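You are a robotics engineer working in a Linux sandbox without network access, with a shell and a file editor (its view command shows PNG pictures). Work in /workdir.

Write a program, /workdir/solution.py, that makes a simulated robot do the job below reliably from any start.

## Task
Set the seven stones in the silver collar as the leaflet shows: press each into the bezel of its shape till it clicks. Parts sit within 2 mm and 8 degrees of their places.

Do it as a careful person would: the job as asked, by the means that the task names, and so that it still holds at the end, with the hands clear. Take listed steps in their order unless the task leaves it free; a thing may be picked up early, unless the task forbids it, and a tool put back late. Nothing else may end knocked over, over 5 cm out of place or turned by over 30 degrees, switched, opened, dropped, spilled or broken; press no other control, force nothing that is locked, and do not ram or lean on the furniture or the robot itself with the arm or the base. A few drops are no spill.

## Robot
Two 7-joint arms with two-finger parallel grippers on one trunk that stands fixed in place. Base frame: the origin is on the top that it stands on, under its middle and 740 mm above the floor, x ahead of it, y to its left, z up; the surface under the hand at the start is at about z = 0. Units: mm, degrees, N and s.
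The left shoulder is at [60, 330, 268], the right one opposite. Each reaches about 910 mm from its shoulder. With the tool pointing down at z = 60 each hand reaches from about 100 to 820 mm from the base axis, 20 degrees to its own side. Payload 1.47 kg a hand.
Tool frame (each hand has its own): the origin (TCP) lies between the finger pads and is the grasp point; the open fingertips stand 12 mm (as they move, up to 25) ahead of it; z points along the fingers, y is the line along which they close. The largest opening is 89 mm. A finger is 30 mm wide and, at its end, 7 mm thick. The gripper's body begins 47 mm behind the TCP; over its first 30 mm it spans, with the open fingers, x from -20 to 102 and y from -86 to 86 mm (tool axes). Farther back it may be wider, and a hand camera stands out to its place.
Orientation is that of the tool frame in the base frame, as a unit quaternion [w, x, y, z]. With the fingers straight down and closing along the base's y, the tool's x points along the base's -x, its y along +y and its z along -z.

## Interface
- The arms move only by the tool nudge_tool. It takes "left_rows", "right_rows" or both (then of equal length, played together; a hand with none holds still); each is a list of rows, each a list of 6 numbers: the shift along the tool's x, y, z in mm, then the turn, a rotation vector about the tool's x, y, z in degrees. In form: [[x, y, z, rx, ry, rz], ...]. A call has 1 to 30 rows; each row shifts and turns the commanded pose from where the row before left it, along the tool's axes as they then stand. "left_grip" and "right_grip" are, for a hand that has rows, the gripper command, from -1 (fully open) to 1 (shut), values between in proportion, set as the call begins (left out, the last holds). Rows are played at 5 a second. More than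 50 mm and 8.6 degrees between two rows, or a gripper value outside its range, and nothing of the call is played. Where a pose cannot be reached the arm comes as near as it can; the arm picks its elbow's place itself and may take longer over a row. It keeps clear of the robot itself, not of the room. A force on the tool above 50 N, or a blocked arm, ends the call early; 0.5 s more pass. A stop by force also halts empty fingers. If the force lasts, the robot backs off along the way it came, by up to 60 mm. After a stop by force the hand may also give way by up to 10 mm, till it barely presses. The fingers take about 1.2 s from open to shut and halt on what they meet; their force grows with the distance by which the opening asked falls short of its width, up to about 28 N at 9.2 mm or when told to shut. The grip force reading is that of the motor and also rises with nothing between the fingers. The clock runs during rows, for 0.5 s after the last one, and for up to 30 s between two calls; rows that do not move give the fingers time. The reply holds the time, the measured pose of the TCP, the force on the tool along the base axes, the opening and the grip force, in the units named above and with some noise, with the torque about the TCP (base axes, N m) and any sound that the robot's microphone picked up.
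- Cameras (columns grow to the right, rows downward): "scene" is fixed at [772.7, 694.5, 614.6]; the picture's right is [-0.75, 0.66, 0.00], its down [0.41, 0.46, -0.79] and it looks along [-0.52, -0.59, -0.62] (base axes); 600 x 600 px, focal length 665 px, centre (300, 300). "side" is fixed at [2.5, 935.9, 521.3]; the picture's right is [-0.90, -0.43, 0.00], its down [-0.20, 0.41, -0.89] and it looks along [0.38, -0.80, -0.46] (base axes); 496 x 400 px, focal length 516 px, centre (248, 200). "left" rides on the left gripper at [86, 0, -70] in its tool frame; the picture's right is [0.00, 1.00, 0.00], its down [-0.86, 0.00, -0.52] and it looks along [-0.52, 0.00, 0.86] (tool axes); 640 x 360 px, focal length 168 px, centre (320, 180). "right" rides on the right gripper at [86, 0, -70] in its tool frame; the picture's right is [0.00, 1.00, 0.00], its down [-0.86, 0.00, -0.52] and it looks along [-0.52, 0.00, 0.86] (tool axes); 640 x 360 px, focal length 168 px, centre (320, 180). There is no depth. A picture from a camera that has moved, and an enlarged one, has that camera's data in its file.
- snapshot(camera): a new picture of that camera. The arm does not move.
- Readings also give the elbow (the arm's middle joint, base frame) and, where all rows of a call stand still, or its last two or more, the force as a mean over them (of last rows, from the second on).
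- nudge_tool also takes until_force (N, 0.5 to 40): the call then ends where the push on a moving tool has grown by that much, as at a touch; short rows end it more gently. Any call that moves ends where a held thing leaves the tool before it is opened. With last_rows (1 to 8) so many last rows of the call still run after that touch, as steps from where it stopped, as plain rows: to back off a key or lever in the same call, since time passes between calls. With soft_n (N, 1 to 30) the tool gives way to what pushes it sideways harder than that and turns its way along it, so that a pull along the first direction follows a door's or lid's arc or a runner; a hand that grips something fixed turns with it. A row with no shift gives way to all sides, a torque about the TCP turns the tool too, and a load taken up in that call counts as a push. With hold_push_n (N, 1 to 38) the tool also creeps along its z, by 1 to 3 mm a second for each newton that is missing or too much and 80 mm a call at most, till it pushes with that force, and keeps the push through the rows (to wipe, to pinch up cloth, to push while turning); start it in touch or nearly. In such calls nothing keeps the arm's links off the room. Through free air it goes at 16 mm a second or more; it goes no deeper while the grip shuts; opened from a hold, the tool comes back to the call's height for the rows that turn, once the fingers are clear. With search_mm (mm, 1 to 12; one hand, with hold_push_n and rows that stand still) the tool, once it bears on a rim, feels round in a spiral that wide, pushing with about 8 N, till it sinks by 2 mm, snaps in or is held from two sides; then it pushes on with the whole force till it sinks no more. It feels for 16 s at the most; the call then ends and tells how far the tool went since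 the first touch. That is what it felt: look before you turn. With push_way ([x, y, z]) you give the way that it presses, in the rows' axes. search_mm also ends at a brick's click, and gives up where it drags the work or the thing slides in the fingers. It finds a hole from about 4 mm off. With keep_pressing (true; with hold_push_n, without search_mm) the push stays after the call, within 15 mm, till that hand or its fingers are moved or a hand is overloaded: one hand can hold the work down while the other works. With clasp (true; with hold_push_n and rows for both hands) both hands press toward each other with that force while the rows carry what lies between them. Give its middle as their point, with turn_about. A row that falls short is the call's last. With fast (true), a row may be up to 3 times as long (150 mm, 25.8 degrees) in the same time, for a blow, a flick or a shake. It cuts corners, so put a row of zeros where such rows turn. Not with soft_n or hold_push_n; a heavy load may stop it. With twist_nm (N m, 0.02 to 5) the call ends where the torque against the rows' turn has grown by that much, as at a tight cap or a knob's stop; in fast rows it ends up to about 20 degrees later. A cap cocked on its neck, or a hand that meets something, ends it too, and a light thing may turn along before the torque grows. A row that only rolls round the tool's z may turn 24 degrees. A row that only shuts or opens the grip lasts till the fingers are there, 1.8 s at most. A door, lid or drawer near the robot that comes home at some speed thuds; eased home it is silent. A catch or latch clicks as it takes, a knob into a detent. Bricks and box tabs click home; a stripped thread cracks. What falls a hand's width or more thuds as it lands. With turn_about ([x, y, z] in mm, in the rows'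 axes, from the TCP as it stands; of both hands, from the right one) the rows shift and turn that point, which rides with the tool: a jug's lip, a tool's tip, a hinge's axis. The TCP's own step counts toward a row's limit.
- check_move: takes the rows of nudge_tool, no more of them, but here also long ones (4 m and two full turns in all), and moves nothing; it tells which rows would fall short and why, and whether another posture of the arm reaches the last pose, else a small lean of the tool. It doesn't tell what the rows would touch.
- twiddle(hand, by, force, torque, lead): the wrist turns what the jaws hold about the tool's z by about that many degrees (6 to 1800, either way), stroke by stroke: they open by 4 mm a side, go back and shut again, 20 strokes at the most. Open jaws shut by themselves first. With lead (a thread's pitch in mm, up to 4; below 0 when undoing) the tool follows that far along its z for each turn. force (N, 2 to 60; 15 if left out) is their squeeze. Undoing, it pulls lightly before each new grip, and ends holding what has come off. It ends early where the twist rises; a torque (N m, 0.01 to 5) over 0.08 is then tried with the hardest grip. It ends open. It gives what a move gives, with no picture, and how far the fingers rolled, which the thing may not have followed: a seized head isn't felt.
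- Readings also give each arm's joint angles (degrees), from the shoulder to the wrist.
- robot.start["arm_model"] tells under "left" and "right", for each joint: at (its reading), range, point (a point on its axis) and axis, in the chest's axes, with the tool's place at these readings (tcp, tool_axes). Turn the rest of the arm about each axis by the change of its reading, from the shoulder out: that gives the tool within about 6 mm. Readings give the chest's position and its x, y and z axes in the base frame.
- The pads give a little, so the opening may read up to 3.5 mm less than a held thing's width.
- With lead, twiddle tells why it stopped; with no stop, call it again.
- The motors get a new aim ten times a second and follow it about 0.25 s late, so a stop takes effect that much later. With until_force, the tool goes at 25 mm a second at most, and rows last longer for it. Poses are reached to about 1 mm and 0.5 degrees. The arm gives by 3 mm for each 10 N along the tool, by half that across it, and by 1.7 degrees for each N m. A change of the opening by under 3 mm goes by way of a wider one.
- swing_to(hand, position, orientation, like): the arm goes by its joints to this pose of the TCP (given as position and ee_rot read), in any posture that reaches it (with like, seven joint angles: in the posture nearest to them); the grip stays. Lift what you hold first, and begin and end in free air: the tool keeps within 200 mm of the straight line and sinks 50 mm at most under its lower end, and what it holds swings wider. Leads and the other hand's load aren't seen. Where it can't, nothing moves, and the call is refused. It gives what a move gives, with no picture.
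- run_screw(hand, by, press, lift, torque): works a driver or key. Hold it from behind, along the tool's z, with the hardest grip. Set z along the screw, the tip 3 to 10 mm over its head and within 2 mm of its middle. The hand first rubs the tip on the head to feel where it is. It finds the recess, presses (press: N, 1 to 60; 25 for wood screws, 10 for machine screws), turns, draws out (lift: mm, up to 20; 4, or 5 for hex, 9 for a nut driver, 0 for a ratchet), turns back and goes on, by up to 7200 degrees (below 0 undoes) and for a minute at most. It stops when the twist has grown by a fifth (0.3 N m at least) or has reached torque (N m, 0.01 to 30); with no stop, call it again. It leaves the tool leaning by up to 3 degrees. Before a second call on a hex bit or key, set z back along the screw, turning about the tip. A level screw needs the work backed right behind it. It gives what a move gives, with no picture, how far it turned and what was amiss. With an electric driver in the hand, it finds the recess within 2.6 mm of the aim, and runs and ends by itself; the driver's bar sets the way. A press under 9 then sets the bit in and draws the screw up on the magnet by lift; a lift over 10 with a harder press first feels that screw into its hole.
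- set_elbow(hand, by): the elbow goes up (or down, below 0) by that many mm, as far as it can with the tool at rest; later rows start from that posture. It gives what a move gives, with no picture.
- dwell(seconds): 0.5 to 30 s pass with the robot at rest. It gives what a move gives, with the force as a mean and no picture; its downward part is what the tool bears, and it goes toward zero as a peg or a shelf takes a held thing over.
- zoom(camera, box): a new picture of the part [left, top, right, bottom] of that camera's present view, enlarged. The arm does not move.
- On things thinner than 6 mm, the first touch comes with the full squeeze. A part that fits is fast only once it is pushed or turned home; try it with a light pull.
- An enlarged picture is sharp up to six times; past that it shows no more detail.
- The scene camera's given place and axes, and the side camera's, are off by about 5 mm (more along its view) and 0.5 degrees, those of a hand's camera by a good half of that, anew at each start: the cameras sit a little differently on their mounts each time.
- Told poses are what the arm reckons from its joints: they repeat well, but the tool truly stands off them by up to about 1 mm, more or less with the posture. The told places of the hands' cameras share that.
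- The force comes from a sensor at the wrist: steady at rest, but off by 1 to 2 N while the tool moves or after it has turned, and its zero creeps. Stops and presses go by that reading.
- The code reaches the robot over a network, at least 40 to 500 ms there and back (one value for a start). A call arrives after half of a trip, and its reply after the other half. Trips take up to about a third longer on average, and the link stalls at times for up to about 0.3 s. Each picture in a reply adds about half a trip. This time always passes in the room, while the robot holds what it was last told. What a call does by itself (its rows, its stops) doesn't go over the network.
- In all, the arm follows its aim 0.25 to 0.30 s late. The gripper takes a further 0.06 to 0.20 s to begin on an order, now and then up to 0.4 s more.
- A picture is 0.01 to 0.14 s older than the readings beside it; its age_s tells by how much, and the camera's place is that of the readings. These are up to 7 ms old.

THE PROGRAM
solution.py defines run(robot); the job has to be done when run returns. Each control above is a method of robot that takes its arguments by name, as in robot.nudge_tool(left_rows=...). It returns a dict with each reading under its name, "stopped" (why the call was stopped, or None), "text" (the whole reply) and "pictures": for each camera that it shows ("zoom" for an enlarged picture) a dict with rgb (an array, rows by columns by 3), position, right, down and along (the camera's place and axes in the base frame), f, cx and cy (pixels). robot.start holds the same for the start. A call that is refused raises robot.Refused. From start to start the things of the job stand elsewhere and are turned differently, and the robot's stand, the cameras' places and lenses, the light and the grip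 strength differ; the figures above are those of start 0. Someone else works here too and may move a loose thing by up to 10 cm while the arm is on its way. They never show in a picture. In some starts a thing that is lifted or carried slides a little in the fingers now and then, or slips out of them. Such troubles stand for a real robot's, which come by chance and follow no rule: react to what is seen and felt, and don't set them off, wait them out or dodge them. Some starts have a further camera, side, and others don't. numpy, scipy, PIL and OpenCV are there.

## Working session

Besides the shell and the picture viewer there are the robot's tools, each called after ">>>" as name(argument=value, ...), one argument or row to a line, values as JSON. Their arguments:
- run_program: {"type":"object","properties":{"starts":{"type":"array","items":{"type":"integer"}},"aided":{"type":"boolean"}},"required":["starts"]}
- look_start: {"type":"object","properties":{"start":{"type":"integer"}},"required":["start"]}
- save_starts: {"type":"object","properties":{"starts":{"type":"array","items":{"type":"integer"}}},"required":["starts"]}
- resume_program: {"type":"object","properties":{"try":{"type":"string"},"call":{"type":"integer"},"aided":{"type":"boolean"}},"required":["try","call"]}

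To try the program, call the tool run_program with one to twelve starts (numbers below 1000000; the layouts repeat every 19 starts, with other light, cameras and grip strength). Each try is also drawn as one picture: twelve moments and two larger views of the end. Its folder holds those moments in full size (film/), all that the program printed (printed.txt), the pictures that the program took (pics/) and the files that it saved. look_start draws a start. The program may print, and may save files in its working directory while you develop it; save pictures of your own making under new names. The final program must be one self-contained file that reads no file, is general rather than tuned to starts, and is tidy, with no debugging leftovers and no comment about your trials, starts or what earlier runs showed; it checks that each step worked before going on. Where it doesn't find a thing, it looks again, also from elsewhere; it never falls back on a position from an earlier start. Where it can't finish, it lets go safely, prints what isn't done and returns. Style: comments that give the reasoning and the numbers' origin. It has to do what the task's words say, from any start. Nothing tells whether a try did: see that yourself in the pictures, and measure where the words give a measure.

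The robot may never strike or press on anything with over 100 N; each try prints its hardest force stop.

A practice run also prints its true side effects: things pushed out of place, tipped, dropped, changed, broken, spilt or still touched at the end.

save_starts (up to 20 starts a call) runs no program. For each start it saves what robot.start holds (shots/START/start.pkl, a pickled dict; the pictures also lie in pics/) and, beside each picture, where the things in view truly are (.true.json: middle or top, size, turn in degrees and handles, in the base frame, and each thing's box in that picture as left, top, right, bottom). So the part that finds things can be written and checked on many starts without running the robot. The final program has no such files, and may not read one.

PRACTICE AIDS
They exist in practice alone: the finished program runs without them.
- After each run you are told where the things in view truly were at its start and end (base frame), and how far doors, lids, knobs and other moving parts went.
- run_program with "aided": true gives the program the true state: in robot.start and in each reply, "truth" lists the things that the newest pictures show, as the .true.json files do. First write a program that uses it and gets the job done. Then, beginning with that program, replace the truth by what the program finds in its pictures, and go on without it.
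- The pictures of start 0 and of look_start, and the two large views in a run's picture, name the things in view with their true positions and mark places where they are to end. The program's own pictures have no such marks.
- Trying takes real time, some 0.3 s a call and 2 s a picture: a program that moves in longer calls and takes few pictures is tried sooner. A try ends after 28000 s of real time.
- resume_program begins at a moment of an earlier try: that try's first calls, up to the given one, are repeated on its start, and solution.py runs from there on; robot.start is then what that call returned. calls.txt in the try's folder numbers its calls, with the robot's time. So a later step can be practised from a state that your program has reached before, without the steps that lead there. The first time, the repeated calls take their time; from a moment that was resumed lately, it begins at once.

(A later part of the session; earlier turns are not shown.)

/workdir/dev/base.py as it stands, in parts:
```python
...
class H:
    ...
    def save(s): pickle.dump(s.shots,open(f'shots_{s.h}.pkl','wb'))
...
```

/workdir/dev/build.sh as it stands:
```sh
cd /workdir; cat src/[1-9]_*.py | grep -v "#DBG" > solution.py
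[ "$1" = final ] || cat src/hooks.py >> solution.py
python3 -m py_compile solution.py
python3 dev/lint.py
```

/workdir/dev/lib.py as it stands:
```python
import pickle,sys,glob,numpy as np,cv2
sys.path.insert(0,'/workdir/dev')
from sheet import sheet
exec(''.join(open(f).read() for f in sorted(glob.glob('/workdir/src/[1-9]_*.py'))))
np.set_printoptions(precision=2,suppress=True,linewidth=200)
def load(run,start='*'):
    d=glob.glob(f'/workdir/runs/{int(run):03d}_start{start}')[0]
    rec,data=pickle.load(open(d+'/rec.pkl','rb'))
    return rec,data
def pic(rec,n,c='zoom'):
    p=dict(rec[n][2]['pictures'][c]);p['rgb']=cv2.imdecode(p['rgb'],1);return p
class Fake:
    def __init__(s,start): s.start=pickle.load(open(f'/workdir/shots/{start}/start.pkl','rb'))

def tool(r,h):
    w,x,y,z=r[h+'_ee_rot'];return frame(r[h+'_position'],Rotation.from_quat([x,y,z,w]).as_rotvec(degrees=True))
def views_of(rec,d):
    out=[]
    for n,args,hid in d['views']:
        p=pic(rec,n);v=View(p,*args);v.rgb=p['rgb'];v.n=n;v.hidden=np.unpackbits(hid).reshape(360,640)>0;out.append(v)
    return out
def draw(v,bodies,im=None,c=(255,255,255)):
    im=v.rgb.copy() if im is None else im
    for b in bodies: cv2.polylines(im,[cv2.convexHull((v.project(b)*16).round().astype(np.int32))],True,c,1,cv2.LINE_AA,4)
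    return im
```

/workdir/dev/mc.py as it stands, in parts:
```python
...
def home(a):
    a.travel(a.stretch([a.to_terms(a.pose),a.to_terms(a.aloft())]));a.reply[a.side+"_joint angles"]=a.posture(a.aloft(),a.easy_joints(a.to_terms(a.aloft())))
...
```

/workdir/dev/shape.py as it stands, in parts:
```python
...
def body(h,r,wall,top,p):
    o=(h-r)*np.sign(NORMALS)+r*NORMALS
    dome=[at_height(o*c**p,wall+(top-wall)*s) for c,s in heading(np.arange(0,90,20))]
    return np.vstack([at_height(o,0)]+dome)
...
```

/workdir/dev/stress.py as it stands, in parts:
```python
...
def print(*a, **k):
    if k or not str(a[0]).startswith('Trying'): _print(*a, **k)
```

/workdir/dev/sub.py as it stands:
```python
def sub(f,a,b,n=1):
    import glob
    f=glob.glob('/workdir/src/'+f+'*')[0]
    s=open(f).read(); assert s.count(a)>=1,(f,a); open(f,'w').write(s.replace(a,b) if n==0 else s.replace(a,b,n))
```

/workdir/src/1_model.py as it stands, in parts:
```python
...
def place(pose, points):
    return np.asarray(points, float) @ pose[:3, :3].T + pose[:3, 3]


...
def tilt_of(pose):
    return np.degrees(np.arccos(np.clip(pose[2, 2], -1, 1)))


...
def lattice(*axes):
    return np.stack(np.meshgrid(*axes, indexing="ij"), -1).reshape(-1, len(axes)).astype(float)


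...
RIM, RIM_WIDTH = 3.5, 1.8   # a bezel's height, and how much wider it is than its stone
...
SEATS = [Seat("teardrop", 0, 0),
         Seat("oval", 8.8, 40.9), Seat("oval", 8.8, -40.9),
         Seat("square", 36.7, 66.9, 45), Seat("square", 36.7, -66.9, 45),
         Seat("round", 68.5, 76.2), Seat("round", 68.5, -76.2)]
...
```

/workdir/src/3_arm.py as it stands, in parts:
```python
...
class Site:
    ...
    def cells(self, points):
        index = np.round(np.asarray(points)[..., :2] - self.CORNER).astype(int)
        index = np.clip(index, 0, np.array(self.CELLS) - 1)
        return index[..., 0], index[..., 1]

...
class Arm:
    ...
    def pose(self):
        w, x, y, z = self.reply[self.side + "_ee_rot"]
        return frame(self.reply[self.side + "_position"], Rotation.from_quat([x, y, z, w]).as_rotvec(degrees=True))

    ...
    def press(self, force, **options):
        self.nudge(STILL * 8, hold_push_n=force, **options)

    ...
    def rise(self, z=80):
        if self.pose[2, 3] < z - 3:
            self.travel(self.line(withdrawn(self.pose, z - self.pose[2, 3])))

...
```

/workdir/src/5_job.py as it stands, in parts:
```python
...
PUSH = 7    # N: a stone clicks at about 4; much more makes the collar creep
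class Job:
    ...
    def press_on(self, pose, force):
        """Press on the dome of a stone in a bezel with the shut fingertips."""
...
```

```bash
cd /workdir; sed -n 50,200p src/3_arm.py; cat dev/stress.py; cat src/hooks.py
```

```text
        local = place(inv(self.board), point)[:2]
        return bool(np.all((local > BOARD.min(0) - margin) & (local < BOARD.max(0) + margin)))

    def board_block(self):
        return place(self.board, np.vstack([at_height(BOARD, -FLOOR), at_height(BOARD, 0)]))

    def cells(self, points):
        index = np.round(np.asarray(points)[..., :2] - self.CORNER).astype(int)
        index = np.clip(index, 0, np.array(self.CELLS) - 1)
        return index[..., 0], index[..., 1]

    def note_stones(self, views, near=None):
        """Bring the list of loose stones up to date, everywhere or only around a point."""
        fresh = []
        for kind, middle, weight in sorted((found for view in views for found in spot_stones(view, self)),
                                           key=lambda found: -found[2]):
            if near is not None and norm(middle - near) > 170:      # farther off, the view is too flat
                continue
            # Two stones are never closer than a round one is wide.
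            same = [stone for stone in fresh + self.stones + self.ever_seen
                    if stone.kind == kind and norm(stone.middle - middle) < 17]
            stone = same[0] if same else Stone(kind, middle)
            if stone not in fresh:
                stone.middle, stone.weight = middle, weight
                fresh.append(stone)
        self.ever_seen += [stone for stone in fresh if stone not in self.ever_seen]
        unseen = [stone for stone in self.stones if stone not in fresh]
        # Only close by does unseen mean gone; on the table, the board may be hiding it.
        self.stones = fresh + [stone for stone in unseen if near is None
                               or norm(stone.middle - near) > (120 if self.on_board(stone.middle, 0) else 70)
                               or not any(view.shows(stone.middle) for view in views)]

    def note_mats(self, views, stone):
        """Tell mat from bare table around a stone, and fill in what the stone hides."""
        span = np.arange(-45, 46)
        points = lattice(span, span, [MAT_TOP / 2]) + np.r_[np.round(stone.middle[:2]), 0]
        mat = table = 0
        for view in views:
            own = cv2.dilate(view.stone_mask(stone.kind).astype(np.uint8), None,
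                             iterations=int(2 * view.scale_at(stone.middle)) + 1) > 0
            pixels = view.project(points)
            mat = mat + np.nan_to_num(view.read(view.likeness(PAPER, .12) * ~own, pixels))
            table = table + np.nan_to_num(view.read(view.likeness(TABLE, .12) * ~own, pixels))
        lead = (mat - table).reshape(len(span), -1)
        lead = cv2.GaussianBlur(lead, (0, 0), 1) + .1 * cv2.GaussianBlur(lead, (0, 0), 7)
        self.mats[self.cells(points)] = MAT_TOP * (lead.ravel() > 0)

    def redraw(self, without=None):
        """Draw the height map anew, leaving out the stone that is being handled."""
        plate = np.minimum(PLATE, [DISC_MIDDLE[0] + 2, np.inf])
        shapes = [(place(self.board, at_height(outline, 0)), top) for outline, top in (
            (BOARD, BOARD_TOP), (plate, FLOOR), (DISC_MIDDLE + (DISC_RADIUS + 6) * NORMALS, DISC_TOP),
            (PINS[0], FLOOR + RIM), (PINS[1], FLOOR + RIM))]
        shapes += [(place(self.collar, seat.wall), FLOOR + RIM) for seat in SEATS]
        shapes += [(place(self.collar, seat.stone), FLOOR + TOP) for seat in self.filled]
        shapes += [(stone.middle[:2] + (np.ptp(OUTLINE[stone.kind][:, 0]) / 2 + 3) * NORMALS, stone.middle[2] + 10)
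                   for stone in self.stones if stone is not without]
        self.heights = self.mats.copy()
        for points, top in sorted(shapes, key=lambda shape: shape[1]):
            corners = np.stack(self.cells(points)[::-1], 1).astype(np.int32)
            cv2.fillConvexPoly(self.heights, cv2.convexHull(corners), float(top))

    def headroom(self, points):
        """The least height of these points over what lies beneath them."""
        return (points[:, 2] - self.heights[self.cells(points)]).min()

    def ground_around(self, body):
        """The heights around each of a body's points; edges in the map may be 3 off."""
        return np.array([self.heights[self.cells(body[:, :2] + 3 * way)] for way in NORMALS[::6]])

    def misfit_to_ground(self, body):
        """How far a body surely floats over, or is sunk in, the ground."""
        ground = self.ground_around(body)
        floating, sunk = (body[:, 2] - ground.max(0)).min(), (ground.min(0) - body[:, 2]).max()
        seats = place(self.collar, [seat.pose[:3, 3] for seat in SEATS])
        in_bezel = norm(seats - body.mean(0), axis=1).min() < 16    # the map has the bezels solid
        return max(floating, sunk - RIM * in_bezel, 0)

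    def height_over_ground(self, body):
        """The height of a body's lowest point over the level that it seems to rest on; 0 if none."""
        gap = min(body[:, 2].min() - np.unique(self.ground_around(body)), key=abs)
        return gap if abs(gap) < 3.5 else 0

    def leaflet_gap(self, points):
        x, y, z = place(inv(self.leaflet), points).T
        before = (z * LEAFLET_RUN - x * LEAFLET_TOP) / np.hypot(LEAFLET_RUN, LEAFLET_TOP)
        section = np.max([before, -x, x - LEAFLET_DEPTH, z - LEAFLET_TOP, 0 * x], 0)
        return np.hypot(section, np.maximum(abs(y) - LEAFLET_HALF, 0)).min()

    def clear_of_robot(self, points):
        """Whether the points keep off the arms' columns and the post between them."""
        low = points[points[:, 2] < 330]
        clear = norm(low[:, :2], axis=1) > 50
        for shoulder in self.shoulders:
            x, y, z = (low - np.r_[shoulder, 0]).T
            clear &= (np.hypot(x, y) > 65) | (z > 10)       # a column's flange is 63 in radius and 9 high
            # check_move keeps the hand 69 from an upright strip, 37 wide, that begins 61 over the table.
            clear &= norm([np.maximum(abs(x) - 18.5, 0), y, np.maximum(61 - z, 0)], axis=0) > 69
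        return clear.all()

    def is_clear(self, points, headroom, leaflet_gap=8):
        return (self.headroom(points) >= headroom and self.leaflet_gap(points) > leaflet_gap
                and self.clear_of_robot(points))

    def room_around(self, foot):
        """The share of a shallow funnel round a stone's foot that is clear for the fingers."""
        funnel = foot + np.vstack([at_height(radius * NORMALS[::3], radius / 4) for radius in (25, 45, 65)])
        return np.mean([self.in_reach(point) and self.is_clear(point[None], 0) for point in funnel])


# ---------------------------------------------------------------- the arms

STILL = [[0.0] * 6]


class Link:
    """The robot's controls, and a count of what its microphone has heard.

    A stone snaps into its bezel, and pops if it comes loose again.
    """

    def __init__(self, robot):
        self.robot = robot
        self.snaps = self.pops = 0

    def call(self, control, **arguments):
        try:
            reply = getattr(self.robot, control)(**arguments)
        except self.robot.Refused as refusal:
            raise Setback(f"the robot refused: {refusal}") from refusal
        heard = str(reply.get("heard", ""))
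        self.snaps += heard.count("snap") + heard.count("click")
        self.pops += heard.count("pop")
        return reply

    @property
    def clicked(self):
        return self.snaps > self.pops

    def count_anew(self):
        self.snaps = self.pops = 0


class Arm:
    """One arm: its readings, its camera, and paths that keep off the things on the table.

    Paths are straight in the arm's own terms (reach, swing about the shoulder, height,
    roll of the camera away from outward, two tilts). So the hand goes round the arm's
    column, and the wrist never rolls through its stop, which lies toward the shoulder.
    """


_ins = Job.insert; _done = set(); _rng = []
def _stress(self, seat):
    site, arm = self.site, self.arm; n = len(site.filled)
    if n in _done: return _ins(self, seat)
    _done.add(n)
    if not _rng: _rng.append(np.random.default_rng(int(abs(arm.mount[0, 3]) * 1e4)))
    rng = _rng[0]
    for _ in range(40):
        mode = rng.choice(['edge', 'collar', 'stone'], p=[.5, .3, .2])
        if mode == 'edge':
            side = rng.integers(3); e = rng.uniform(0, 5)
            p = place(site.board, [(-52 - e, rng.uniform(-120, 120), 0), (rng.uniform(-45, 150), 131 + e, 0), (rng.uniform(-45, 150), -131 - e, 0)][side]); p[2] = 24 + rng.uniform(0, 8)
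        elif mode == 'collar':
            p = place(site.collar @ SEATS[rng.integers(7)].pose, [*rng.normal(0, 13, 2), 0]); p[2] = 40
        elif site.stones:
            p = site.stones[rng.integers(len(site.stones))].middle + np.r_[rng.uniform(8, 15) * heading(rng.uniform(0, 360)), 16]
        else: continue
        goal = arm.from_terms([norm(p[:2] - arm.shoulder), bearing(p[:2] - arm.shoulder), 100, rng.uniform(-90, 90), 0, 0])
        b = place(goal @ arm.grasp.hold, BODY[seat.kind]); goal = frame(p - np.r_[b.mean(0)[:2], b[:, 2].min()]) @ goal
        if norm(p[:2] - arm.shoulder) > 250 and arm.go(raised(goal, 20), site):
            arm.feel_to(goal); log('FLIP', mode, p); self.release(); return
    return _ins(self, seat)
Job.insert = _stress
_print = print
def print(*a, **k):
    if k or not str(a[0]).startswith('Trying'): _print(*a, **k)


# ======== development hooks
import pickle as _pk, time as _time, traceback as _tb, os as _os
np.set_printoptions(precision=2, suppress=True, linewidth=200)
_LOG = open('log.txt', 'w'); _S = {'truth': {}, 't': 0, 'n': 0, 'rec': [], 'data': []}
def log(*a): print(f"[{_S['n']} {_S['t']:.0f}s]", *a, file=_LOG, flush=True)
def _strip(r):
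    r = dict(r); r['pictures'] = {c: dict(p, rgb=cv2.imencode('.png', np.asarray(p['rgb']))[1]) for c, p in r.get('pictures', {}).items()}
    return r
class _Rec:
    def __init__(s, robot):
        s._r = robot; s.start = dict(robot.start)
        if 'left' not in s.start['pictures'] or 'right' not in s.start['pictures']: s.start['pictures'] = {c: robot.snapshot(camera=c)['pictures'][c] for c in ('left', 'right')}
        s.Refused = robot.Refused; _S['rec'].append(('start', {}, _strip(s.start))); _S['truth'] = s.start.get('truth') or []; _S['truth0'] = _S['truth']
    def __getattr__(s, name):
        def call(**k):
            _S['n'] += 1
            try: r = getattr(s._r, name)(**k)
            except s.Refused as e:
                log('REFUSED', name, e); _S['rec'].append((name, k, str(e))); raise
            _S['rec'].append((name, k, _strip(r))); _S['t'] = r.get('time', _S['t'])
            if r.get('pictures'): _S['truth'] = r.get('truth') or []
            if name == 'check_move':
                if 'fall short' in r['text']: log('  check:', r['text'][:200])
            elif name != 'zoom':
                h = 'left' if 'left_rows' in k or k.get('hand') == 'left' else 'right'
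                ex = {a[:5]: (b.split('): ')[-1][:48] if isinstance(b, str) else b) for a, b in r.items() if not (a.startswith(('left_', 'right_', 'stopped ')) or a in ('text', 'truth', 'pictures', 'time', 'chest position', 'chest axes') or 'allow' in a) and b is not None}
                log('   .', name[:5], h[0], len(k.get(h + '_rows', [])), {a: round(b, 2) for a, b in k.items() if isinstance(b, (int, float))} or '', r[h + '_position'], 'F', r[h + '_ft_force'], 'w', r[h + '_grip_width'], 'q', [round(x) for x in r[h + '_joint angles']], ex or '')
            elif r.get('heard'): log('heard', r['heard'])
            return r
        return call
def _true(name, p=None, key='truth'):
    c = [t for t in _S[key] if name in t['name']]
    return min(c, key=lambda t: 0 if p is None else norm(np.array(t['centre']) - p)) if c else None
def _cmp(kind, T):
    c = place(T, [-5 if kind == 'teardrop' else 0, 0, 6.3]); t = _true(kind, c)
    s = f'{kind} {c} yaw {bearing(T[:, 0]):.1f} tilt {tilt_of(T):.1f}'
    if t: s += f" | err {c - t['centre']} dyaw {0 if kind == 'round' else wrap(bearing(T[:, 0]) - t['yaw'] - (45 if kind == 'square' else 90), SYMMETRY[kind]):.1f} truetilt {t['tilt']}"
    return s
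_vi = View.__init__
def _vinit(s, picture, *a):
    _vi(s, picture, *a); s.n = _S['n']; s.args = a; s.rgb = picture['rgb']
View.__init__ = _vinit
def _wrap(owner, name, after):
    g = globals() if owner is None else None
    f = g[name] if g else getattr(owner, name, None)
    if f is None: return
    def w(*a, **k):
        t0 = _time.process_time()
        try: r = f(*a, **k)
        except Setback as e:
            log('SETBACK in', name, e); raise
        _S['cpu'] = round(_time.process_time() - t0, 1); after(r, *a, **k); return r
    if g: g[name] = w
    else: setattr(owner, name, w)
_wrap(None, 'best_match', lambda r, *a: log('  match', r[0][:3, 3], round(bearing(r[0][:, 0]), 1), round(r[1], 2), 'cpu', _S['cpu']))
def _lf(r, *a):
    t = _true('leaflet', key='truth0')
    if t and r is not None: log('leaflet err', place(r, [96.5, 0, 133]) - t['centre'], round(wrap(bearing(r[:, 0]) - 90 - t['yaw']), 1))
_wrap(None, 'find_leaflet', _lf)
_wrap(None, 'fit_edges', lambda r, v, b, t, s, re, st: log('  gold' if st is gold_edge else '    edges', r[0][:9 if st is gold_edge else 6], round(r[1], 2)))
def _ms(r, views, kind, near, site, *a):
    log('STONE', _cmp(kind, r) if r is not None else (kind, near, None), 'cpu', _S['cpu'])
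    i, j = site.cells(near)
    _S['data'].append(dict(views=[(v.n, v.args, np.packbits(v.hidden)) for v in views], kind=kind, near=near.copy(), truth=_true(kind, near), collar=site.collar, leaflet=site.leaflet, filled=[SEATS.index(s) for s in site.filled], result=r))
_wrap(None, 'measure_stone', _ms)
def _ns(r, site, *a, **k):
    out = []
    for s in site.stones:
        t = _true(s.kind, s.middle) ; out.append(f"{s.kind[:2]}({s.middle[0]:.0f},{s.middle[1]:.0f}) w{s.weight:.0f}" + (f" e{norm(s.middle - t['centre']):.0f}" if t else ''))
    log('stones', len(out), ', '.join(out))
_wrap(Site, 'note_stones', _ns)
_wrap(Job, 'calibrate', lambda r, job, arm: log('calib', r, arm.side, job.site.collar[:3, 3], round(bearing(job.site.collar[:, 0]), 2), step_between(np.eye(4), arm.mount)))
def _g(g): return f"hold {step_between(DOWN, g.hold)} w {g.width} open {g.opening} tooltilt {180 - tilt_of(g.tool):.0f}"
_wrap(None, 'plan_setting', lambda r, k, p, arm, s: log('PLAN set', arm.side, r and (_g(r[0]), SEATS.index(r[1]), 'roll', round(arm.to_terms(r[0].tool)[3])), 'cpu', _S['cpu']))
_wrap(None, 'plan_laying', lambda r, k, p, arm, s: log('PLAN lay', arm.side, r and (_g(r[0]), arm.to_terms(r[0].tool), arm.to_terms(r[1])), 'cpu', _S['cpu']))
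def _fe(r, v, b, t, s, re, st): _S['share'] = round(r[1], 2)
_wrap(None, 'fit_edges', _fe)
def _rs(r, view, kind, pose, **k):
    log('RECHECK', None if r is None else (step_between(inv(_S["tool"]) @ pose, inv(_S["tool"]) @ r)[5].round(1), _S["tool"][:3, :3].T @ (r - pose)[:3, 3], _cmp(kind, r)), _S['share'])
    _S['data'].append(dict(views=[(view.n, view.args, np.packbits(view.hidden))], kind=kind, pose=pose, result=r, tool=_S["tool"], truth=_true(kind, pose[:3, 3])))
_wrap(None, 'recheck_stone', _rs)
_wrap(Job, 'press_home', lambda r, job, stone, pose, seat: log('SET', seat.kind, SEATS.index(seat)))
_wrap(Job, 'line_up', lambda r, job, seat: log('goal', r[:3, 3]))
_wrap(Job, 'advance', lambda *a, **k: None)
_wrap(Job, 'inspect', lambda r, job: log('inspect', r))
_wrap(Arm, 'look', lambda r, arm, p: _S.update(tool=arm.pose))
_wrap(None, 'plan_pushing', lambda r, k, p, arm, s, d: log('PLAN push', arm.side, r and (arm.to_terms(r[0]), (r[1] - r[0])[:2, 3]), 'cpu', _S['cpu']))
_si = Site.__init__
def _sinit(s, *a):
    _si(s, *a); s.filled = [SEATS[i] for i in _FILLED]; s.redraw()
Site.__init__ = _sinit
_FILLED = []
#MORE
_run = run
def run(robot):
    t0 = _time.time()
    try: _run(_Rec(robot))
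    except Exception: log('CRASH', _tb.format_exc()); print('CRASH')
    log('end real', round(_time.time() - t0), 'cpu', round(_time.process_time()))
    _pk.dump((_S['rec'], _S['data']), open('rec.pkl', 'wb'))
```

```bash
cd /workdir/dev; grep -n "heard" ../runs/047_start3002/log.txt | sed -E 's/ +/ /g; s/q \[[^]]*\]//' | cut -c1-200 | head -60; ./lg 47 3002 752 812 | sed -E 's/q \[[^]]*\]//' | cut -c1-200
```

```text
204:[199 236s] . nudge l 8 {'hold_push_n': 7} [300.8, 170.6, 54.6] F [-3.3, 2.0, 9.2] w 26.7  {'heard': 'snap'}
426:[372 440s] . nudge l 8 {'hold_push_n': 7} [307.4, 208.8, 54.8] F [-2.4, 1.4, 6.8] w 20.0  {'heard': 'snap'}
597:[521 612s] . nudge r 8 {'hold_push_n': 7} [311.0, 128.1, 54.4] F [-1.6, -2.5, 7.3] w 20.0  {'heard': 'snap'}
729:[629 738s] . nudge l 8 {'hold_push_n': 7} [338.9, 103.0, 53.2] F [-2.7, 2.4, 8.2] w 21.3  {'heard': 'snap'}
846:[714 836s] . nudge l 4 [350.5, 105.3, 82.0] F [-3.6, 0.5, 3.1] w 21.3  {'heard': 'pop'}
1753:[1686 1819s] . nudge r 8 {'hold_push_n': 7} [342.8, 239.9, 54.5] F [-2.0, -3.7, 7.0] w 20.8  {'heard': 'snap'}
2062:[1894 2054s] . nudge r 8 {'hold_push_n': 7} [376.1, 250.8, 54.2] F [-2.2, -4.0, 6.8] w 18.1  {'heard': 'snap'}
[752 882s] STONE square [387.84 168.96 37.74] yaw 15.8 tilt 88.6 | err [-0.16 -0.04 0.74] dyaw 44.8 truetilt 90 cpu 0.4
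[752 882s] PLAN set left None cpu 0.0
[753 884s] . l 1 {left: 1.0} [400.4, 176.0, 98.7] F [0.2, 0.6, -0.1] w 0.0  
[755 885s] . l 2 {left: 1.0} [382.1, 186.9, 103.7] F [0.1, 0.6, 0.1] w 0.0  
[756 888s] . l 11 {until_force: 5} [383.1, 186.8, 69.1] F [-0.2, -0.2, -0.2] w 0.0  
[757 889s] . l 3 {until_force: 5} [382.9, 186.9, 63.7] F [0.4, -0.1, 0.2] w 0.0  
[758 891s] . l 7 {until_force: 5} [388.3, 168.3, 69.9] F [-0.1, 0.1, 0.0] w 0.0  
[759 892s] . l 2 [388.5, 168.5, 79.8] F [-0.2, 0.1, -0.3] w 0.0  
[761 894s] . l 3 {left: -1.0} [373.4, 115.8, 98.8] F [0.0, -0.1, -0.3] w 58.9  
[762 894s] stones 4 sq(392,156) w38 e2, sq(360,116) w22 e2, ro(199,149) w4 e13, ro(210,193) w18 e6
[765 896s] . l 7 {left: -1.0} [367.1, 124.7, 98.7] F [0.1, -0.3, -0.2] w 88.8  
[766 898s] . l 6 {left: -1.0} [362.7, 130.5, 99.2] F [0.1, -0.2, -0.7] w 88.8  
[767 898s] STONE square [358.32 113.03 33.99] yaw -133.2 tilt 19.2 | err [-0.68 -0.97 1.99] dyaw -2.2 truetilt 163 cpu 0.5
[768 898s] PLAN set left (hold [-10. 0. -29.88 0. -0. 90. ] w 20.7 open 30.7 tooltilt 19, 3, roll, 84) cpu 0.0
[769 900s] . l 1 {left: 0.31} [362.7, 130.5, 99.0] F [0.0, -0.1, -0.5] w 30.5  
[771 902s] . l 7 {left: 0.31} [355.7, 99.9, 99.9] F [0.4, -0.4, -0.2] w 30.5  
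[772 902s] RECHECK ((0.5), ([-0.59, -0.13, -0.18]), square [357.81 112.65 33.99] yaw 139.2 tilt 19.2 | err [-1.19 -1.35 1.99] dyaw 0.2 truetilt 163) 1.0
[773 906s] . l 12 {until_force: 5} [360.2, 110.8, 64.2] F [0.0, 0.0, 0.1] w 30.5  
[774 907s] . l 3 {until_force: 5} [361.0, 112.0, 59.9] F [-0.1, 0.0, 0.0] w 30.5  
[775 908s] . l 1 {left: 1.0} [361.1, 112.2, 59.9] F [1.0, -1.2, 2.3] w 20.8  
[776 909s] . l 3 [357.5, 105.5, 80.4] F [0.2, 0.1, 0.0] w 20.8  
[778 911s] . l 7 [349.9, 181.8, 79.0] F [-0.2, 0.1, 0.1] w 20.8  
[779 913s] . l 7 [325.5, 247.2, 76.5] F [-0.4, 0.2, -0.1] w 20.8  
[780 913s] RECHECK ((-0.0), ([-0.44, 0.3 , 0. ]), square [317.67 254.12 52.37] yaw 46.6 tilt 0.2 | err [-1.33 0.12 2.37] dyaw -0.4 truetilt 177) 0.99
[780 913s] gold [-1.39 -1.43 0.37] 0.76
[780 913s] gold [-1.4 -1.43 0.38] 0.75
[780 913s] goal [343.9 228.09 54.45]
[781 915s] . l 6 [343.6, 228.3, 62.8] F [-0.3, 0.2, 0.1] w 20.8  
[782 916s] . l 3 [343.8, 228.0, 59.5] F [-0.5, 0.3, 0.0] w 20.8  
[783 919s] . l 8 {hold_push_n: 7} [344.3, 227.8, 57.1] F [-3.5, 1.2, 8.5] w 20.8  
[784 936s] . l 8 {hold_push_n: 10, search_mm: 3} [341.9, 233.1, 57.7] F [5.5, -4.5, 6.7] w 20.8  {the l: [-2.4, 5.4, 0.5]}
[785 936s] . l 2 [336.0, 235.9, 68.6] F [-0.3, 0.2, -0.1] w 20.8  
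[787 938s] . l 2 [326.2, 245.6, 76.8] F [-0.4, 0.1, 0.1] w 20.8  
[788 938s] RECHECK ((-0.0), ([0.3 , 0.06, 0. ]), square [318.78 252.3 52.61] yaw 46.5 tilt 0.3 | err [-1.22 0.3 2.61] dyaw -0.5 truetilt 178) 0.97
[788 938s] gold [ 2.95 1.86 -1.9 ] 0.77
[788 938s] gold [ 2.95 1.86 -1.9 ] 0.77
[788 938s] goal [344.17 231.52 54.46]
[789 940s] . l 6 [344.2, 230.6, 63.5] F [-0.4, 0.1, -0.1] w 20.8  
[790 941s] . l 4 [343.9, 231.4, 60.0] F [-0.4, 0.1, 0.0] w 20.8  
[791 943s] . l 8 {hold_push_n: 7} [344.7, 231.5, 57.1] F [-1.2, 0.2, 7.0] w 20.8  
[792 960s] . l 8 {hold_push_n: 10, search_mm: 3} [345.0, 234.1, 57.1] F [-3.8, -4.0, 9.1] w 20.8  {the l: [0.1, 2.6, 0.1]}
[793 961s] . l 2 [344.9, 235.9, 71.1] F [-0.5, 0.0, -0.1] w 20.8  
[795 962s] . l 2 [326.0, 249.8, 76.4] F [-0.4, 0.2, -0.2] w 20.8  
[796 962s] RECHECK ((-0.0), ([-0.34, 0.03, -0. ]), square [318.41 256.84 52.21] yaw 45.0 tilt 0.2 | err [-1.59 0.84 2.21] dyaw -0.0 truetilt 177) 0.99
[796 962s] gold [ 1.02 -0.44 -0.5 ] 0.8
[796 962s] gold [ 1.02 -0.44 -0.49] 0.8
[796 962s] goal [345.4 231.64 54.45]
[797 964s] . l 6 [345.5, 231.0, 63.5] F [-0.1, 0.0, 0.1] w 20.8  
[798 966s] . l 4 [345.5, 232.1, 60.1] F [-0.3, 0.0, 0.2] w 20.8  
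[799 968s] . l 8 {hold_push_n: 7} [346.0, 231.6, 57.1] F [-3.7, 1.0, 8.3] w 20.8  
[800 985s] . l 8 {hold_push_n: 10, search_mm: 3} [347.3, 233.0, 57.2] F [-4.0, 0.9, 9.6] w 20.8  {the l: [1.2, 1.3, -0.1]}
[801 986s] . l 2 [347.2, 233.0, 72.2] F [-0.3, 0.0, -0.1] w 20.8  
[801 986s] SETBACK in advance the square stone stays on its bezels rim
[802 987s] . l 2 [346.9, 233.2, 79.2] F [-0.2, 0.0, -0.1] w 20.8  
[804 989s] . l 6 [415.5, 138.4, 77.6] F [-0.3, 0.4, 0.2] w 20.8  
[805 991s] . l 7 {until_force: 5} [416.3, 138.5, 67.1] F [0.2, -0.1, -0.1] w 20.8  {stopp: the force on the tool changed by as much as was }
[806 992s] . l 1 {left: 0.42} [415.6, 139.5, 67.2] F [-0.1, 0.0, 0.2] w 25.9  
[807 993s] . l 2 [415.7, 138.6, 80.1] F [0.0, -0.1, -0.1] w 25.9  
[809 994s] . l 6 {left: -1.0} [412.8, 129.0, 101.4] F [0.1, -0.4, -0.3] w 88.8  
[810 994s] stones 3 sq(400,152) w38 e12, ro(199,149) w4 e13, ro(210,193) w18 e6
[810 994s] SETBACK in advance the square stone is not where it was expected
[812 997s] . l 6 {left: -1.0} [395.4, 138.0, 99.2] F [0.4, -0.7, -0.4] w 88.8  
```

```bash
cd /workdir/dev; ./sp 47 3007 | awk '/FLIP/{n++} {a[NR]=$0; if (/FLIP/) last=NR} END{for(i=last-3;i<=last+60 && i<=NR;i++) print a[i]}'; grep -n "heard" ../runs/047_start3007/log.txt | sed -E 's/ +/ /g; s/q \[[^]]*\]//' | cut -c1-200; ls ../runs/047_start3007 ../runs/047_start3007/film
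```

```text
[519] PLAN lay right w 20 open 30 tt 41, [ 463, 57, 60, -104, -39, 10], [500, 50, 57, -5, -5, -59] 
[556] square [386 69 33 ] yaw 46 tilt 0 | dyaw 0 T 0 
[557] PLAN set right w 20 open 30 tt 0, 3, roll, -4 
[568] FLIP collar [317 87 40 ]
[577] square [319 90 31 ] yaw -55 tilt 5 | dyaw 0 T 4 
[577] PLAN lay right None 
[577] !! right hand finds no grip on the square stone
[584] square [319 89 31] yaw 35 tilt 5 | dyaw 0 T 4 
[584] PLAN lay right None 
[584] !! right hand finds no grip on the square stone
[600] square [319 90 31] yaw 34 tilt 6 | dyaw 0 T 4 
[600] PLAN lay left None 
[600] !! left hand finds no grip on the square stone
[609] square [319 90 31] yaw 35 tilt 4 | dyaw 0 T 4 
[609] PLAN lay left None 
[610] PLAN push left None 
[610] PLAN push left None 
[610] !! left hand cannot get at the square stone
[619] square [319 90 31] yaw 34 tilt 5 | dyaw 0 T 4 
[619] PLAN lay left None 
[620] PLAN push left None 
[620] PLAN push left None 
[620] !! left hand cannot get at the square stone
[635] square [319 89 31] yaw -55 tilt 6 | dyaw 0 T 4 
[635] PLAN lay right None 
[636] PLAN push right None 
[636] PLAN push right None 
[636] !! right hand cannot get at the square stone
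[643] square [319 90 31] yaw -55 tilt 5 | dyaw 0 T 4 
[643] PLAN lay right None 
[644] PLAN push right None 
[644] PLAN push right None 
[644] !! right hand cannot get at the square stone
[651] square [319 89 31] yaw 35 tilt 4 | dyaw 0 T 4 
[651] PLAN lay right None 
[652] PLAN push right None 
[652] PLAN push right None 
[652] !! right hand cannot get at the square stone
[668] square [319 90 31] yaw 34 tilt 6 | dyaw 0 T 4 
[668] PLAN lay left None 
[669] PLAN push left None 
[669] PLAN push left None 
[669] !! left hand cannot get at the square stone
[728] square [319 90 31] yaw -55 tilt 4 | dyaw 0 T 4 
[728] PLAN lay left None 
[729] PLAN push left None 
[729] PLAN push left None 
[729] !! left hand cannot get at the square stone
[737] square [320 89 31] yaw -55 tilt 5 | dyaw 0 T 4 
[737] PLAN lay left None 
[738] PLAN push left None 
[738] PLAN push left None 
[738] !! left hand cannot get at the square stone
[753] square [319 90 31] yaw 34 tilt 5 | dyaw 0 T 4 
[753] PLAN lay right None 
[754] PLAN push right None 
[754] PLAN push right None 
[754] !! right hand cannot get at the square stone
[762] square [320 89 33 ] yaw 34 tilt 0 | err [ 0 0 2 ] dyaw 0 T 4 
[763] PLAN lay right w 26 open 36 tt 35, [499, 58, 58, 21, -12, 32 ], [524, 50, 58, -5, 3, 34] 
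[773] !! square stone is no longer in the fingers
[782] square [318 88 30 ] yaw 35 tilt 0 | dyaw 0 T 0 
[782] PLAN lay right None 
[782] !! right hand finds no grip on the square stone
144:[140 246s] . nudge r 4 {'until_force': 5} [297.3, 69.8, 61.3] F [-1.1, -0.7, 1.8] w 0.0  {'stopp': 'the force on the tool changed by as much as was ', 'heard': 'snap'}
306:[274 468s] . nudge r 8 {'hold_push_n': 7} [309.1, 31.6, 54.5] F [-2.4, -3.1, 6.9] w 20.0  {'heard': 'snap'}
433:[370 628s] . nudge r 8 {'hold_push_n': 7} [310.7, 113.6, 54.9] F [-0.6, -2.8, 5.7] w 20.0  {'heard': 'snap'}
609:[495 836s] . nudge l 8 {'hold_push_n': 7} [336.3, 5.6, 54.1] F [-1.2, -0.2, 4.3] w 20.8  {'heard': 'snap'}
../runs/047_start3007:
calls.txt
film
film.png
log.txt
pics
printed.txt
rec.pkl
solution.py

../runs/047_start3007/film:
00_0s.png
01_49s.png
02_126s.png
03_202s.png
04_316s.png
05_485s.png
06_738s.png
07_912s.png
08_1122s.png
09_1386s.png
10_1893s.png
11_2190s.png
```

```bash
cd /workdir/dev; grep -n "stopp" ../runs/047_start3005/log.txt | grep -v "changed by as much" | sed -E 's/ +/ /g; s/q \[[^]]*\]//' | cut -c1-220
```

```text
141:[139 219s] . nudge r 8 {'hold_push_n': 10, 'search_mm': 3} [297.2, -33.2, 57.5] F [-0.1, 0.3, 1.5] w 26.4  {'stopp': 'it sank and bears again, or is held from two sid', 'the r': [1.8, 0.6, -0.9]}
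152:[147 230s] . nudge r 8 {'hold_push_n': 10, 'search_mm': 3} [295.0, -33.2, 56.1] F [0.6, 0.5, 1.1] w 26.9  {'stopp': 'it sank and bears again, or is held from two sid', 'the r': [-0.4, -0.3, -0.6], 'heard': 'snap'}
412:[358 535s] . nudge r 7 {'until_force': 5} [343.5, -98.9, 66.5] F [0.5, -1.0, 1.1] w 0.0  {'stopp': 'the force on the tool passed its limit at 50 N (', 'stops': '1, the hardest at 50 N'}
```

```bash
cd /workdir/dev; ./lg 47 3005 343 372 | sed -E 's/q \[[^]]*\]//' | cut -c1-230; ls ../runs/047_start3007/pics | sed -n '60,75p'; grep -n "57[0-9]\b" ../runs/047_start3007/calls.txt | cut -c1-100 | head
```

```text
[343 513s] . r 1 {right: 0.44} [338.8, -89.9, 70.2] F [-0.2, 0.4, 0.2] w 24.7  
[344 514s] . r 2 [338.3, -90.3, 79.9] F [0.0, 0.5, 0.2] w 24.7  
[346 516s] . r 4 {right: -1.0} [354.0, -89.6, 102.1] F [0.1, 0.0, 0.1] w 88.8  
[347 516s] stones 5 ov(340,-97) w28 e4, sq(200,-186) w7 e11, sq(378,322) w11 e8, ro(214,290) w7 e8, ro(132,142) w7 e10
[350 519s] . r 6 {right: -1.0} [348.3, -86.4, 100.5] F [-0.3, 0.1, 0.2] w 88.8  
[351 522s] . r 6 {right: -1.0} [343.4, -82.5, 99.3] F [0.2, 0.1, 0.1] w 88.8  
[352 522s] STONE oval [342.31 -98.44 34.32] yaw 21.5 tilt 88.6 | err [0.31 1.56 0.32] dyaw -89.5 truetilt 90 cpu 0.6
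[352 522s] PLAN set right None cpu 0.0
[353 525s] . r 1 {right: 1.0} [343.5, -82.4, 99.3] F [-0.2, -0.1, 0.0] w 0.0  
[355 528s] . r 9 {right: 1.0} [348.7, -115.9, 99.6] F [-0.4, 0.6, 0.0] w 0.0  
[356 531s] . r 11 {until_force: 5} [348.8, -115.8, 65.5] F [0.2, -0.2, 0.0] w 0.0  
[357 532s] . r 3 {until_force: 5} [348.6, -115.7, 60.7] F [-0.3, 0.2, 0.0] w 0.0  
[358 535s] . r 7 {until_force: 5} [343.5, -98.9, 66.5] F [0.5, -1.0, 1.1] w 0.0  {stopp: the force on the tool passed its limit at 50 N (, stops: 1, the hardest at 50 N}
[358 535s] SETBACK in advance the oval stone does not give way
[359 536s] . r 2 [343.1, -98.9, 79.7] F [1.0, -0.2, -0.1] w 0.0  {stops: 1, the hardest at 50 N}
[361 539s] . r 9 {right: -1.0} [354.6, -111.2, 102.5] F [0.5, -0.4, 0.1] w 88.8  {stops: 1, the hardest at 50 N}
[362 539s] stones 5 ov(337,-89) w28 e5, sq(200,-186) w7 e11, sq(378,322) w11 e8, ro(214,290) w7 e8, ro(132,142) w7 e10
[365 542s] . r 7 {right: -1.0} [351.7, -93.7, 100.4] F [0.1, -0.3, 0.3] w 88.8  {stops: 1, the hardest at 50 N}
[366 544s] . r 6 {right: -1.0} [347.4, -79.2, 99.4] F [0.4, -0.6, 0.3] w 88.8  {stops: 1, the hardest at 50 N}
[367 544s] STONE oval [338.39 -91.71 35.93] yaw 23.3 tilt 46.5 | err [0.39 0.29 0.93] dyaw -11.7 truetilt 47 cpu 0.6
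[367 544s] PLAN set right None cpu 0.0
[368 544s] PLAN lay right (hold [ 3.89 0. -25.16 29.36 -38.26 -70.88] w 27.5 open 37.5 tooltilt 3, ([365.6 , 40.62, 56.62, 62.17, 0.17, -2.79]), ([454.7 , 42.46, 56.51, 2.51, -0.87, 19.98])) cpu 1.1
[369 548s] . r 1 {right: 0.16} [347.4, -79.4, 99.3] F [0.5, -0.8, -0.1] w 37.9  {stops: 1, the hardest at 50 N}
[371 551s] . r 9 {right: 0.16} [336.0, -93.3, 96.0] F [0.1, -1.2, -0.2] w 37.9  {stops: 1, the hardest at 50 N}
[372 551s] RECHECK ((3.6), ([ 0.76, -0.71, -0.01]), oval [337.53 -91.14 35.93] yaw 25.9 tilt 46.5 | err [-0.47 0.86 0.93] dyaw -9.1 truetilt 47) 0.83
1058_zoom.png
1069_zoom.json
1069_zoom.png
1070_zoom.json
1070_zoom.png
1074_zoom.json
1074_zoom.png
1080_zoom.json
1080_zoom.png
1081_zoom.json
1081_zoom.png
1085_zoom.json
1085_zoom.png
108_zoom.json
108_zoom.png
1090_zoom.json
337:337 572.4 s nudge_tool
338:338 574.1 s nudge_tool
339:339 576.0 s nudge_tool
340:340 577.6 s nudge_tool
341:341 578.2 s check_move
570:570 967.6 s check_move
571:571 970.5 s nudge_tool
572:572 971.0 s zoom
573:573 974.9 s check_move
574:574 977.3 s nudge_tool
```

```bash
cd /workdir/runs/047_start3007/pics; ls | grep -E "^(57|78)[0-9]_.*png"; cd ..; python3 -c "
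from PIL import Image
a=[Image.open(f'pics/{n}_zoom.png') for n in (572,573) if __import__('os').path.exists(f'pics/{n}_zoom.png')]
print([x.size for x in a])"
```

```text
573_zoom.png
780_zoom.png
784_zoom.png
785_zoom.png
[(640, 360)]
```

```bash
cd /workdir/runs/047_start3007/pics; ls | grep png | sort -n | awk -F_ '$1>560 && $1<600'; python3 -c "
from PIL import Image
import glob,re
fs=sorted(glob.glob('*_zoom.png'),key=lambda f:int(f.split('_')[0]))
fs=[f for f in fs if 775<int(f.split('_')[0])<800][:4]
im=Image.new('RGB',(1280,720))
for i,f in enumerate(fs): im.paste(Image.open(f).resize((640,360)),(640*(i%2),360*(i//2)))
im.save('/tmp/a.png'); print(fs)"
```

```text
567_zoom.png
568_zoom.png
573_zoom.png
584_zoom.png
['776_zoom.png', '780_zoom.png', '784_zoom.png', '785_zoom.png']
```

View /tmp/a.png

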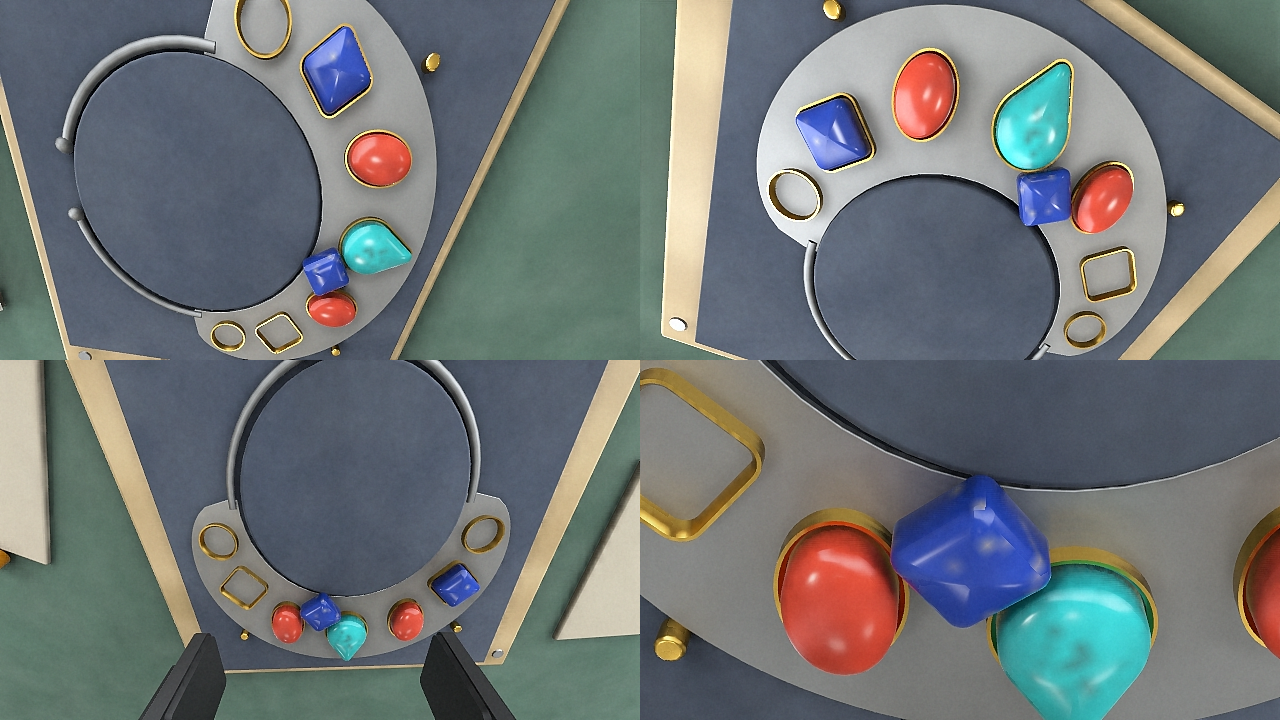

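```bash
cd /workdir/dev; cat sub.py; cp -r ../src ../src_bak47; python3 - <<'EOF'
from sub import sub
sub('5', '''        """Press on the dome of a stone in a bezel with the shut fingertips."""''',
         '''        """Press on the dome of a stone in a bezel with the shut fingertips. Returns whether it is felt at home."""''')
sub('5', '''        arm.press(force)
        arm.rise()

''', '''        arm.press(force)
        height = arm.pose[2, 3] - home[2, 3]
        arm.rise()
        return abs(height) < RIM / 2

''')
sub('5', '''        for other in site.filled:
            if link.pops and not link.clicked:      # it may have been another stone that popped
                self.press_on(site.collar @ other.pose, PUSH)
''', '''        for other in list(site.filled):     # it may have been another stone that popped, or even jumped out
            if link.pops and not link.clicked and not self.press_on(site.collar @ other.pose, PUSH):
                site.filled.remove(other)
                link.pops -= 1
''')
sub('5', '''        return min((stone for stone in site.stones if stone.kind == kind),
                   key=lambda stone: (stone.tries // 2, -stone.weight))
''', '''        # One that has fallen on the collar goes first: it may block a bezel, and would be hemmed in further.
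        return min((stone for stone in site.stones if stone.kind == kind),
                   key=lambda stone: (site.gap_to_seats(stone.middle) > 30, stone.tries // 2, -stone.weight))
''')
sub('3', '''    def set_stones(self):''', '''    def gap_to_seats(self, point):
        return norm(place(self.collar, [seat.pose[:3, 3] for seat in SEATS]) - point, axis=1).min()

    def set_stones(self):''')
sub('3', '''        seats = place(self.collar, [seat.pose[:3, 3] for seat in SEATS])
        in_bezel = norm(seats - body.mean(0), axis=1).min() < 16    # the map has the bezels solid
''', '''        in_bezel = self.gap_to_seats(body.mean(0)) < 16     # the map has the bezels solid
''')
sub('4', '''    landing = site.heights[site.cells(place(middle, [-height, 0, 0]))]
    if abs(tilt_of(pose) - 90) > 15 or abs(landing - foot) > 7:
''', '''    landing = site.heights[site.cells(place(middle, lattice(np.arange(-height, -4), [-6, 0, 6], [0])))] - foot
    if abs(tilt_of(pose) - 90) > 15 or landing.min() < -7 or landing.max() > 2:     # against a rim it would jam
''')
EOF
cd ..; bash dev/build.sh; cd dev; sed -n 1,40p t2.py; time python3 t2.py | tail -8
```

```text
def sub(f,a,b,n=1):
    import glob
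    f=glob.glob('/workdir/src/'+f+'*')[0]
    s=open(f).read(); assert s.count(a)>=1,(f,a); open(f,'w').write(s.replace(a,b) if n==0 else s.replace(a,b,n))
# offline planning over all layouts with true poses
from lib import *
import json,time
from col import truth
Arm.confirms=lambda s,p:True;Arm.straighten=lambda s:None
for st in map(int,sys.argv[1:]) if sys.argv[1:] else range(19):
    T=truth(st); T=list(T.values()) if isinstance(T,dict) else T
    R=Fake(st);arms=[Arm(Link(R),'left'),Arm(Link(R),'right')]
    c=[t for t in T if 'collar' in t['name']][0];l=[t for t in T if 'leaflet' in t['name']][0]
    collar=level(*c['centre'][:2],24,c['yaw']+90)@frame((-61.5,0,0));leaf=level(*l['centre'][:2],0,l['yaw']+90)@frame((-96.5,0,0))
    site=Site(collar,leaf,[a.shoulder for a in arms])
    mats=[level(*t['centre'],t['yaw']) for t in T if 'mat' in t['name']]
    for m in mats: cv2.fillConvexPoly(site.mats,cv2.convexHull(np.stack(site.cells(place(m,lattice([-70,70],[-70,70],[0])))[::-1],1).astype(np.int32)),5.)
    P={}
    for t in T:
        k=t['name'].split()[0]
        if k in SYMMETRY:
            s=Stone(k,np.array(t['centre']));site.stones.append(s)
            turn=(0,0,0)
            if t['tilt']:
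                m=min(mats,key=lambda m:norm(m[:3,3]-s.middle));loc=place(inv(m),s.middle);i=np.argmax(abs(loc[:2]));o=m[:3,i]*np.sign(loc[i]);turn=np.cross([0,0,1],o)*t['tilt']
            p=frame(s.middle,turn)@level(0,0,0,0 if k=='round' else t['yaw']+(45 if k=='square' else 90))@frame((5 if k=='teardrop' else 0,0,-6.3))
            site.redraw(without=s);P[s]=raised(p,-site.height_over_ground(place(p,BODY[k])))
    job=Job(R);job.arms=arms;job.site=site
    out=[]
    for a in arms:
        for terms in ((280, 0, 90), (380, -60, 0), (280, 0, 0), (500, -35, -60)):
            if not a.can_hold(a.aloft(*terms),site,hand_points(OPEN),0):out.append(f'NOALOFT{terms}')
    for s in sorted(P,key=lambda s:list(SYMMETRY).index(s.kind)):
        a=min(arms,key=lambda a:norm(a.shoulder-s.middle[:2]));job.arm=a
        def trav(poses,opening=None,a=a):
            j=a.joints
            for p in poses:
                jj=a.posture(p,j);j=j if jj is None else jj
            a.reply=dict(a.reply);a.reply[a.side+'_position']=poses[-1][:3,3];a.reply[a.side+'_ee_rot']=np.roll(Rotation.from_matrix(poses[-1][:3,:3]).as_quat(),1);a.reply[a.side+'_joint angles']=j
        a.travel=trav;a.travel(a.stretch([a.to_terms(a.pose),a.to_terms(a.aloft())]));a.reply[a.side+"_joint angles"]=a.posture(a.aloft(),a.easy_joints(a.to_terms(a.aloft())))
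        t0=time.time()
        try: r1=job.hover(s);r2=job.hover(s,r1)
        except Setback as e: out.append('NOVIEW')
        pl=plan_setting(s.kind,P[s],a,site);tag='set'
11 te set l0 0.1s | ov set l0 0.1s | ov set l0 0.1s | sq set l0 0.1s | sq set l0 0.1s | ro set l0 0.1s | ro set l0 0.1s
12 te set l0 0.1s | ov LAY l0 1.9s | ov LAY l20 1.8s | sq LAY l15 1.9s | sq set l0 0.1s | ro LAY l15 1.9s | ro set l0 0.1s
13 te set l0 0.1s | ov set l0 0.1s | ov set l0 0.1s | sq set l0 0.1s | sq set l0 0.1s | ro set l0 0.1s | ro set l0 0.1s
14 te LAY l5 1.7s | ov LAY l10 1.9s | ov set l0 0.1s | sq LAY l35 1.7s | sq LAY l10 1.9s | ro set l0 0.1s | ro LAY l5 1.9s
15 te set l0 0.1s | ov LAY l10 1.9s | ov set l0 0.1s | sq set l0 0.1s | sq set l0 0.1s | ro LAY l10 2.0s | ro set l0 0.1s
16 te set l0 0.1s | ov set l0 0.1s | ov set l0 0.1s | sq set l0 0.1s | sq set l0 0.1s | ro set l0 0.1s | ro LAY l30 1.7s
17 te LAY l5 1.6s | ov set l0 0.1s | ov set l0 0.1s | sq set l0 0.1s | sq LAY l20 1.8s | ro set l0 0.1s | ro LAY l25 1.9s
18 te LAY l0 1.7s | ov LAY l25 2.0s | ov set l0 0.1s | sq set l0 0.1s | sq LAY l25 1.9s | ro set l0 0.1s | ro LAY l30 1.9s
real	1m42.841s
user	1m42.644s
sys	0m0.288s
```

```bash
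cd /workdir; bash dev/build.sh; cat dev/stress.py >> solution.py; python3 -m py_compile solution.py
```

```text
(no output)
```

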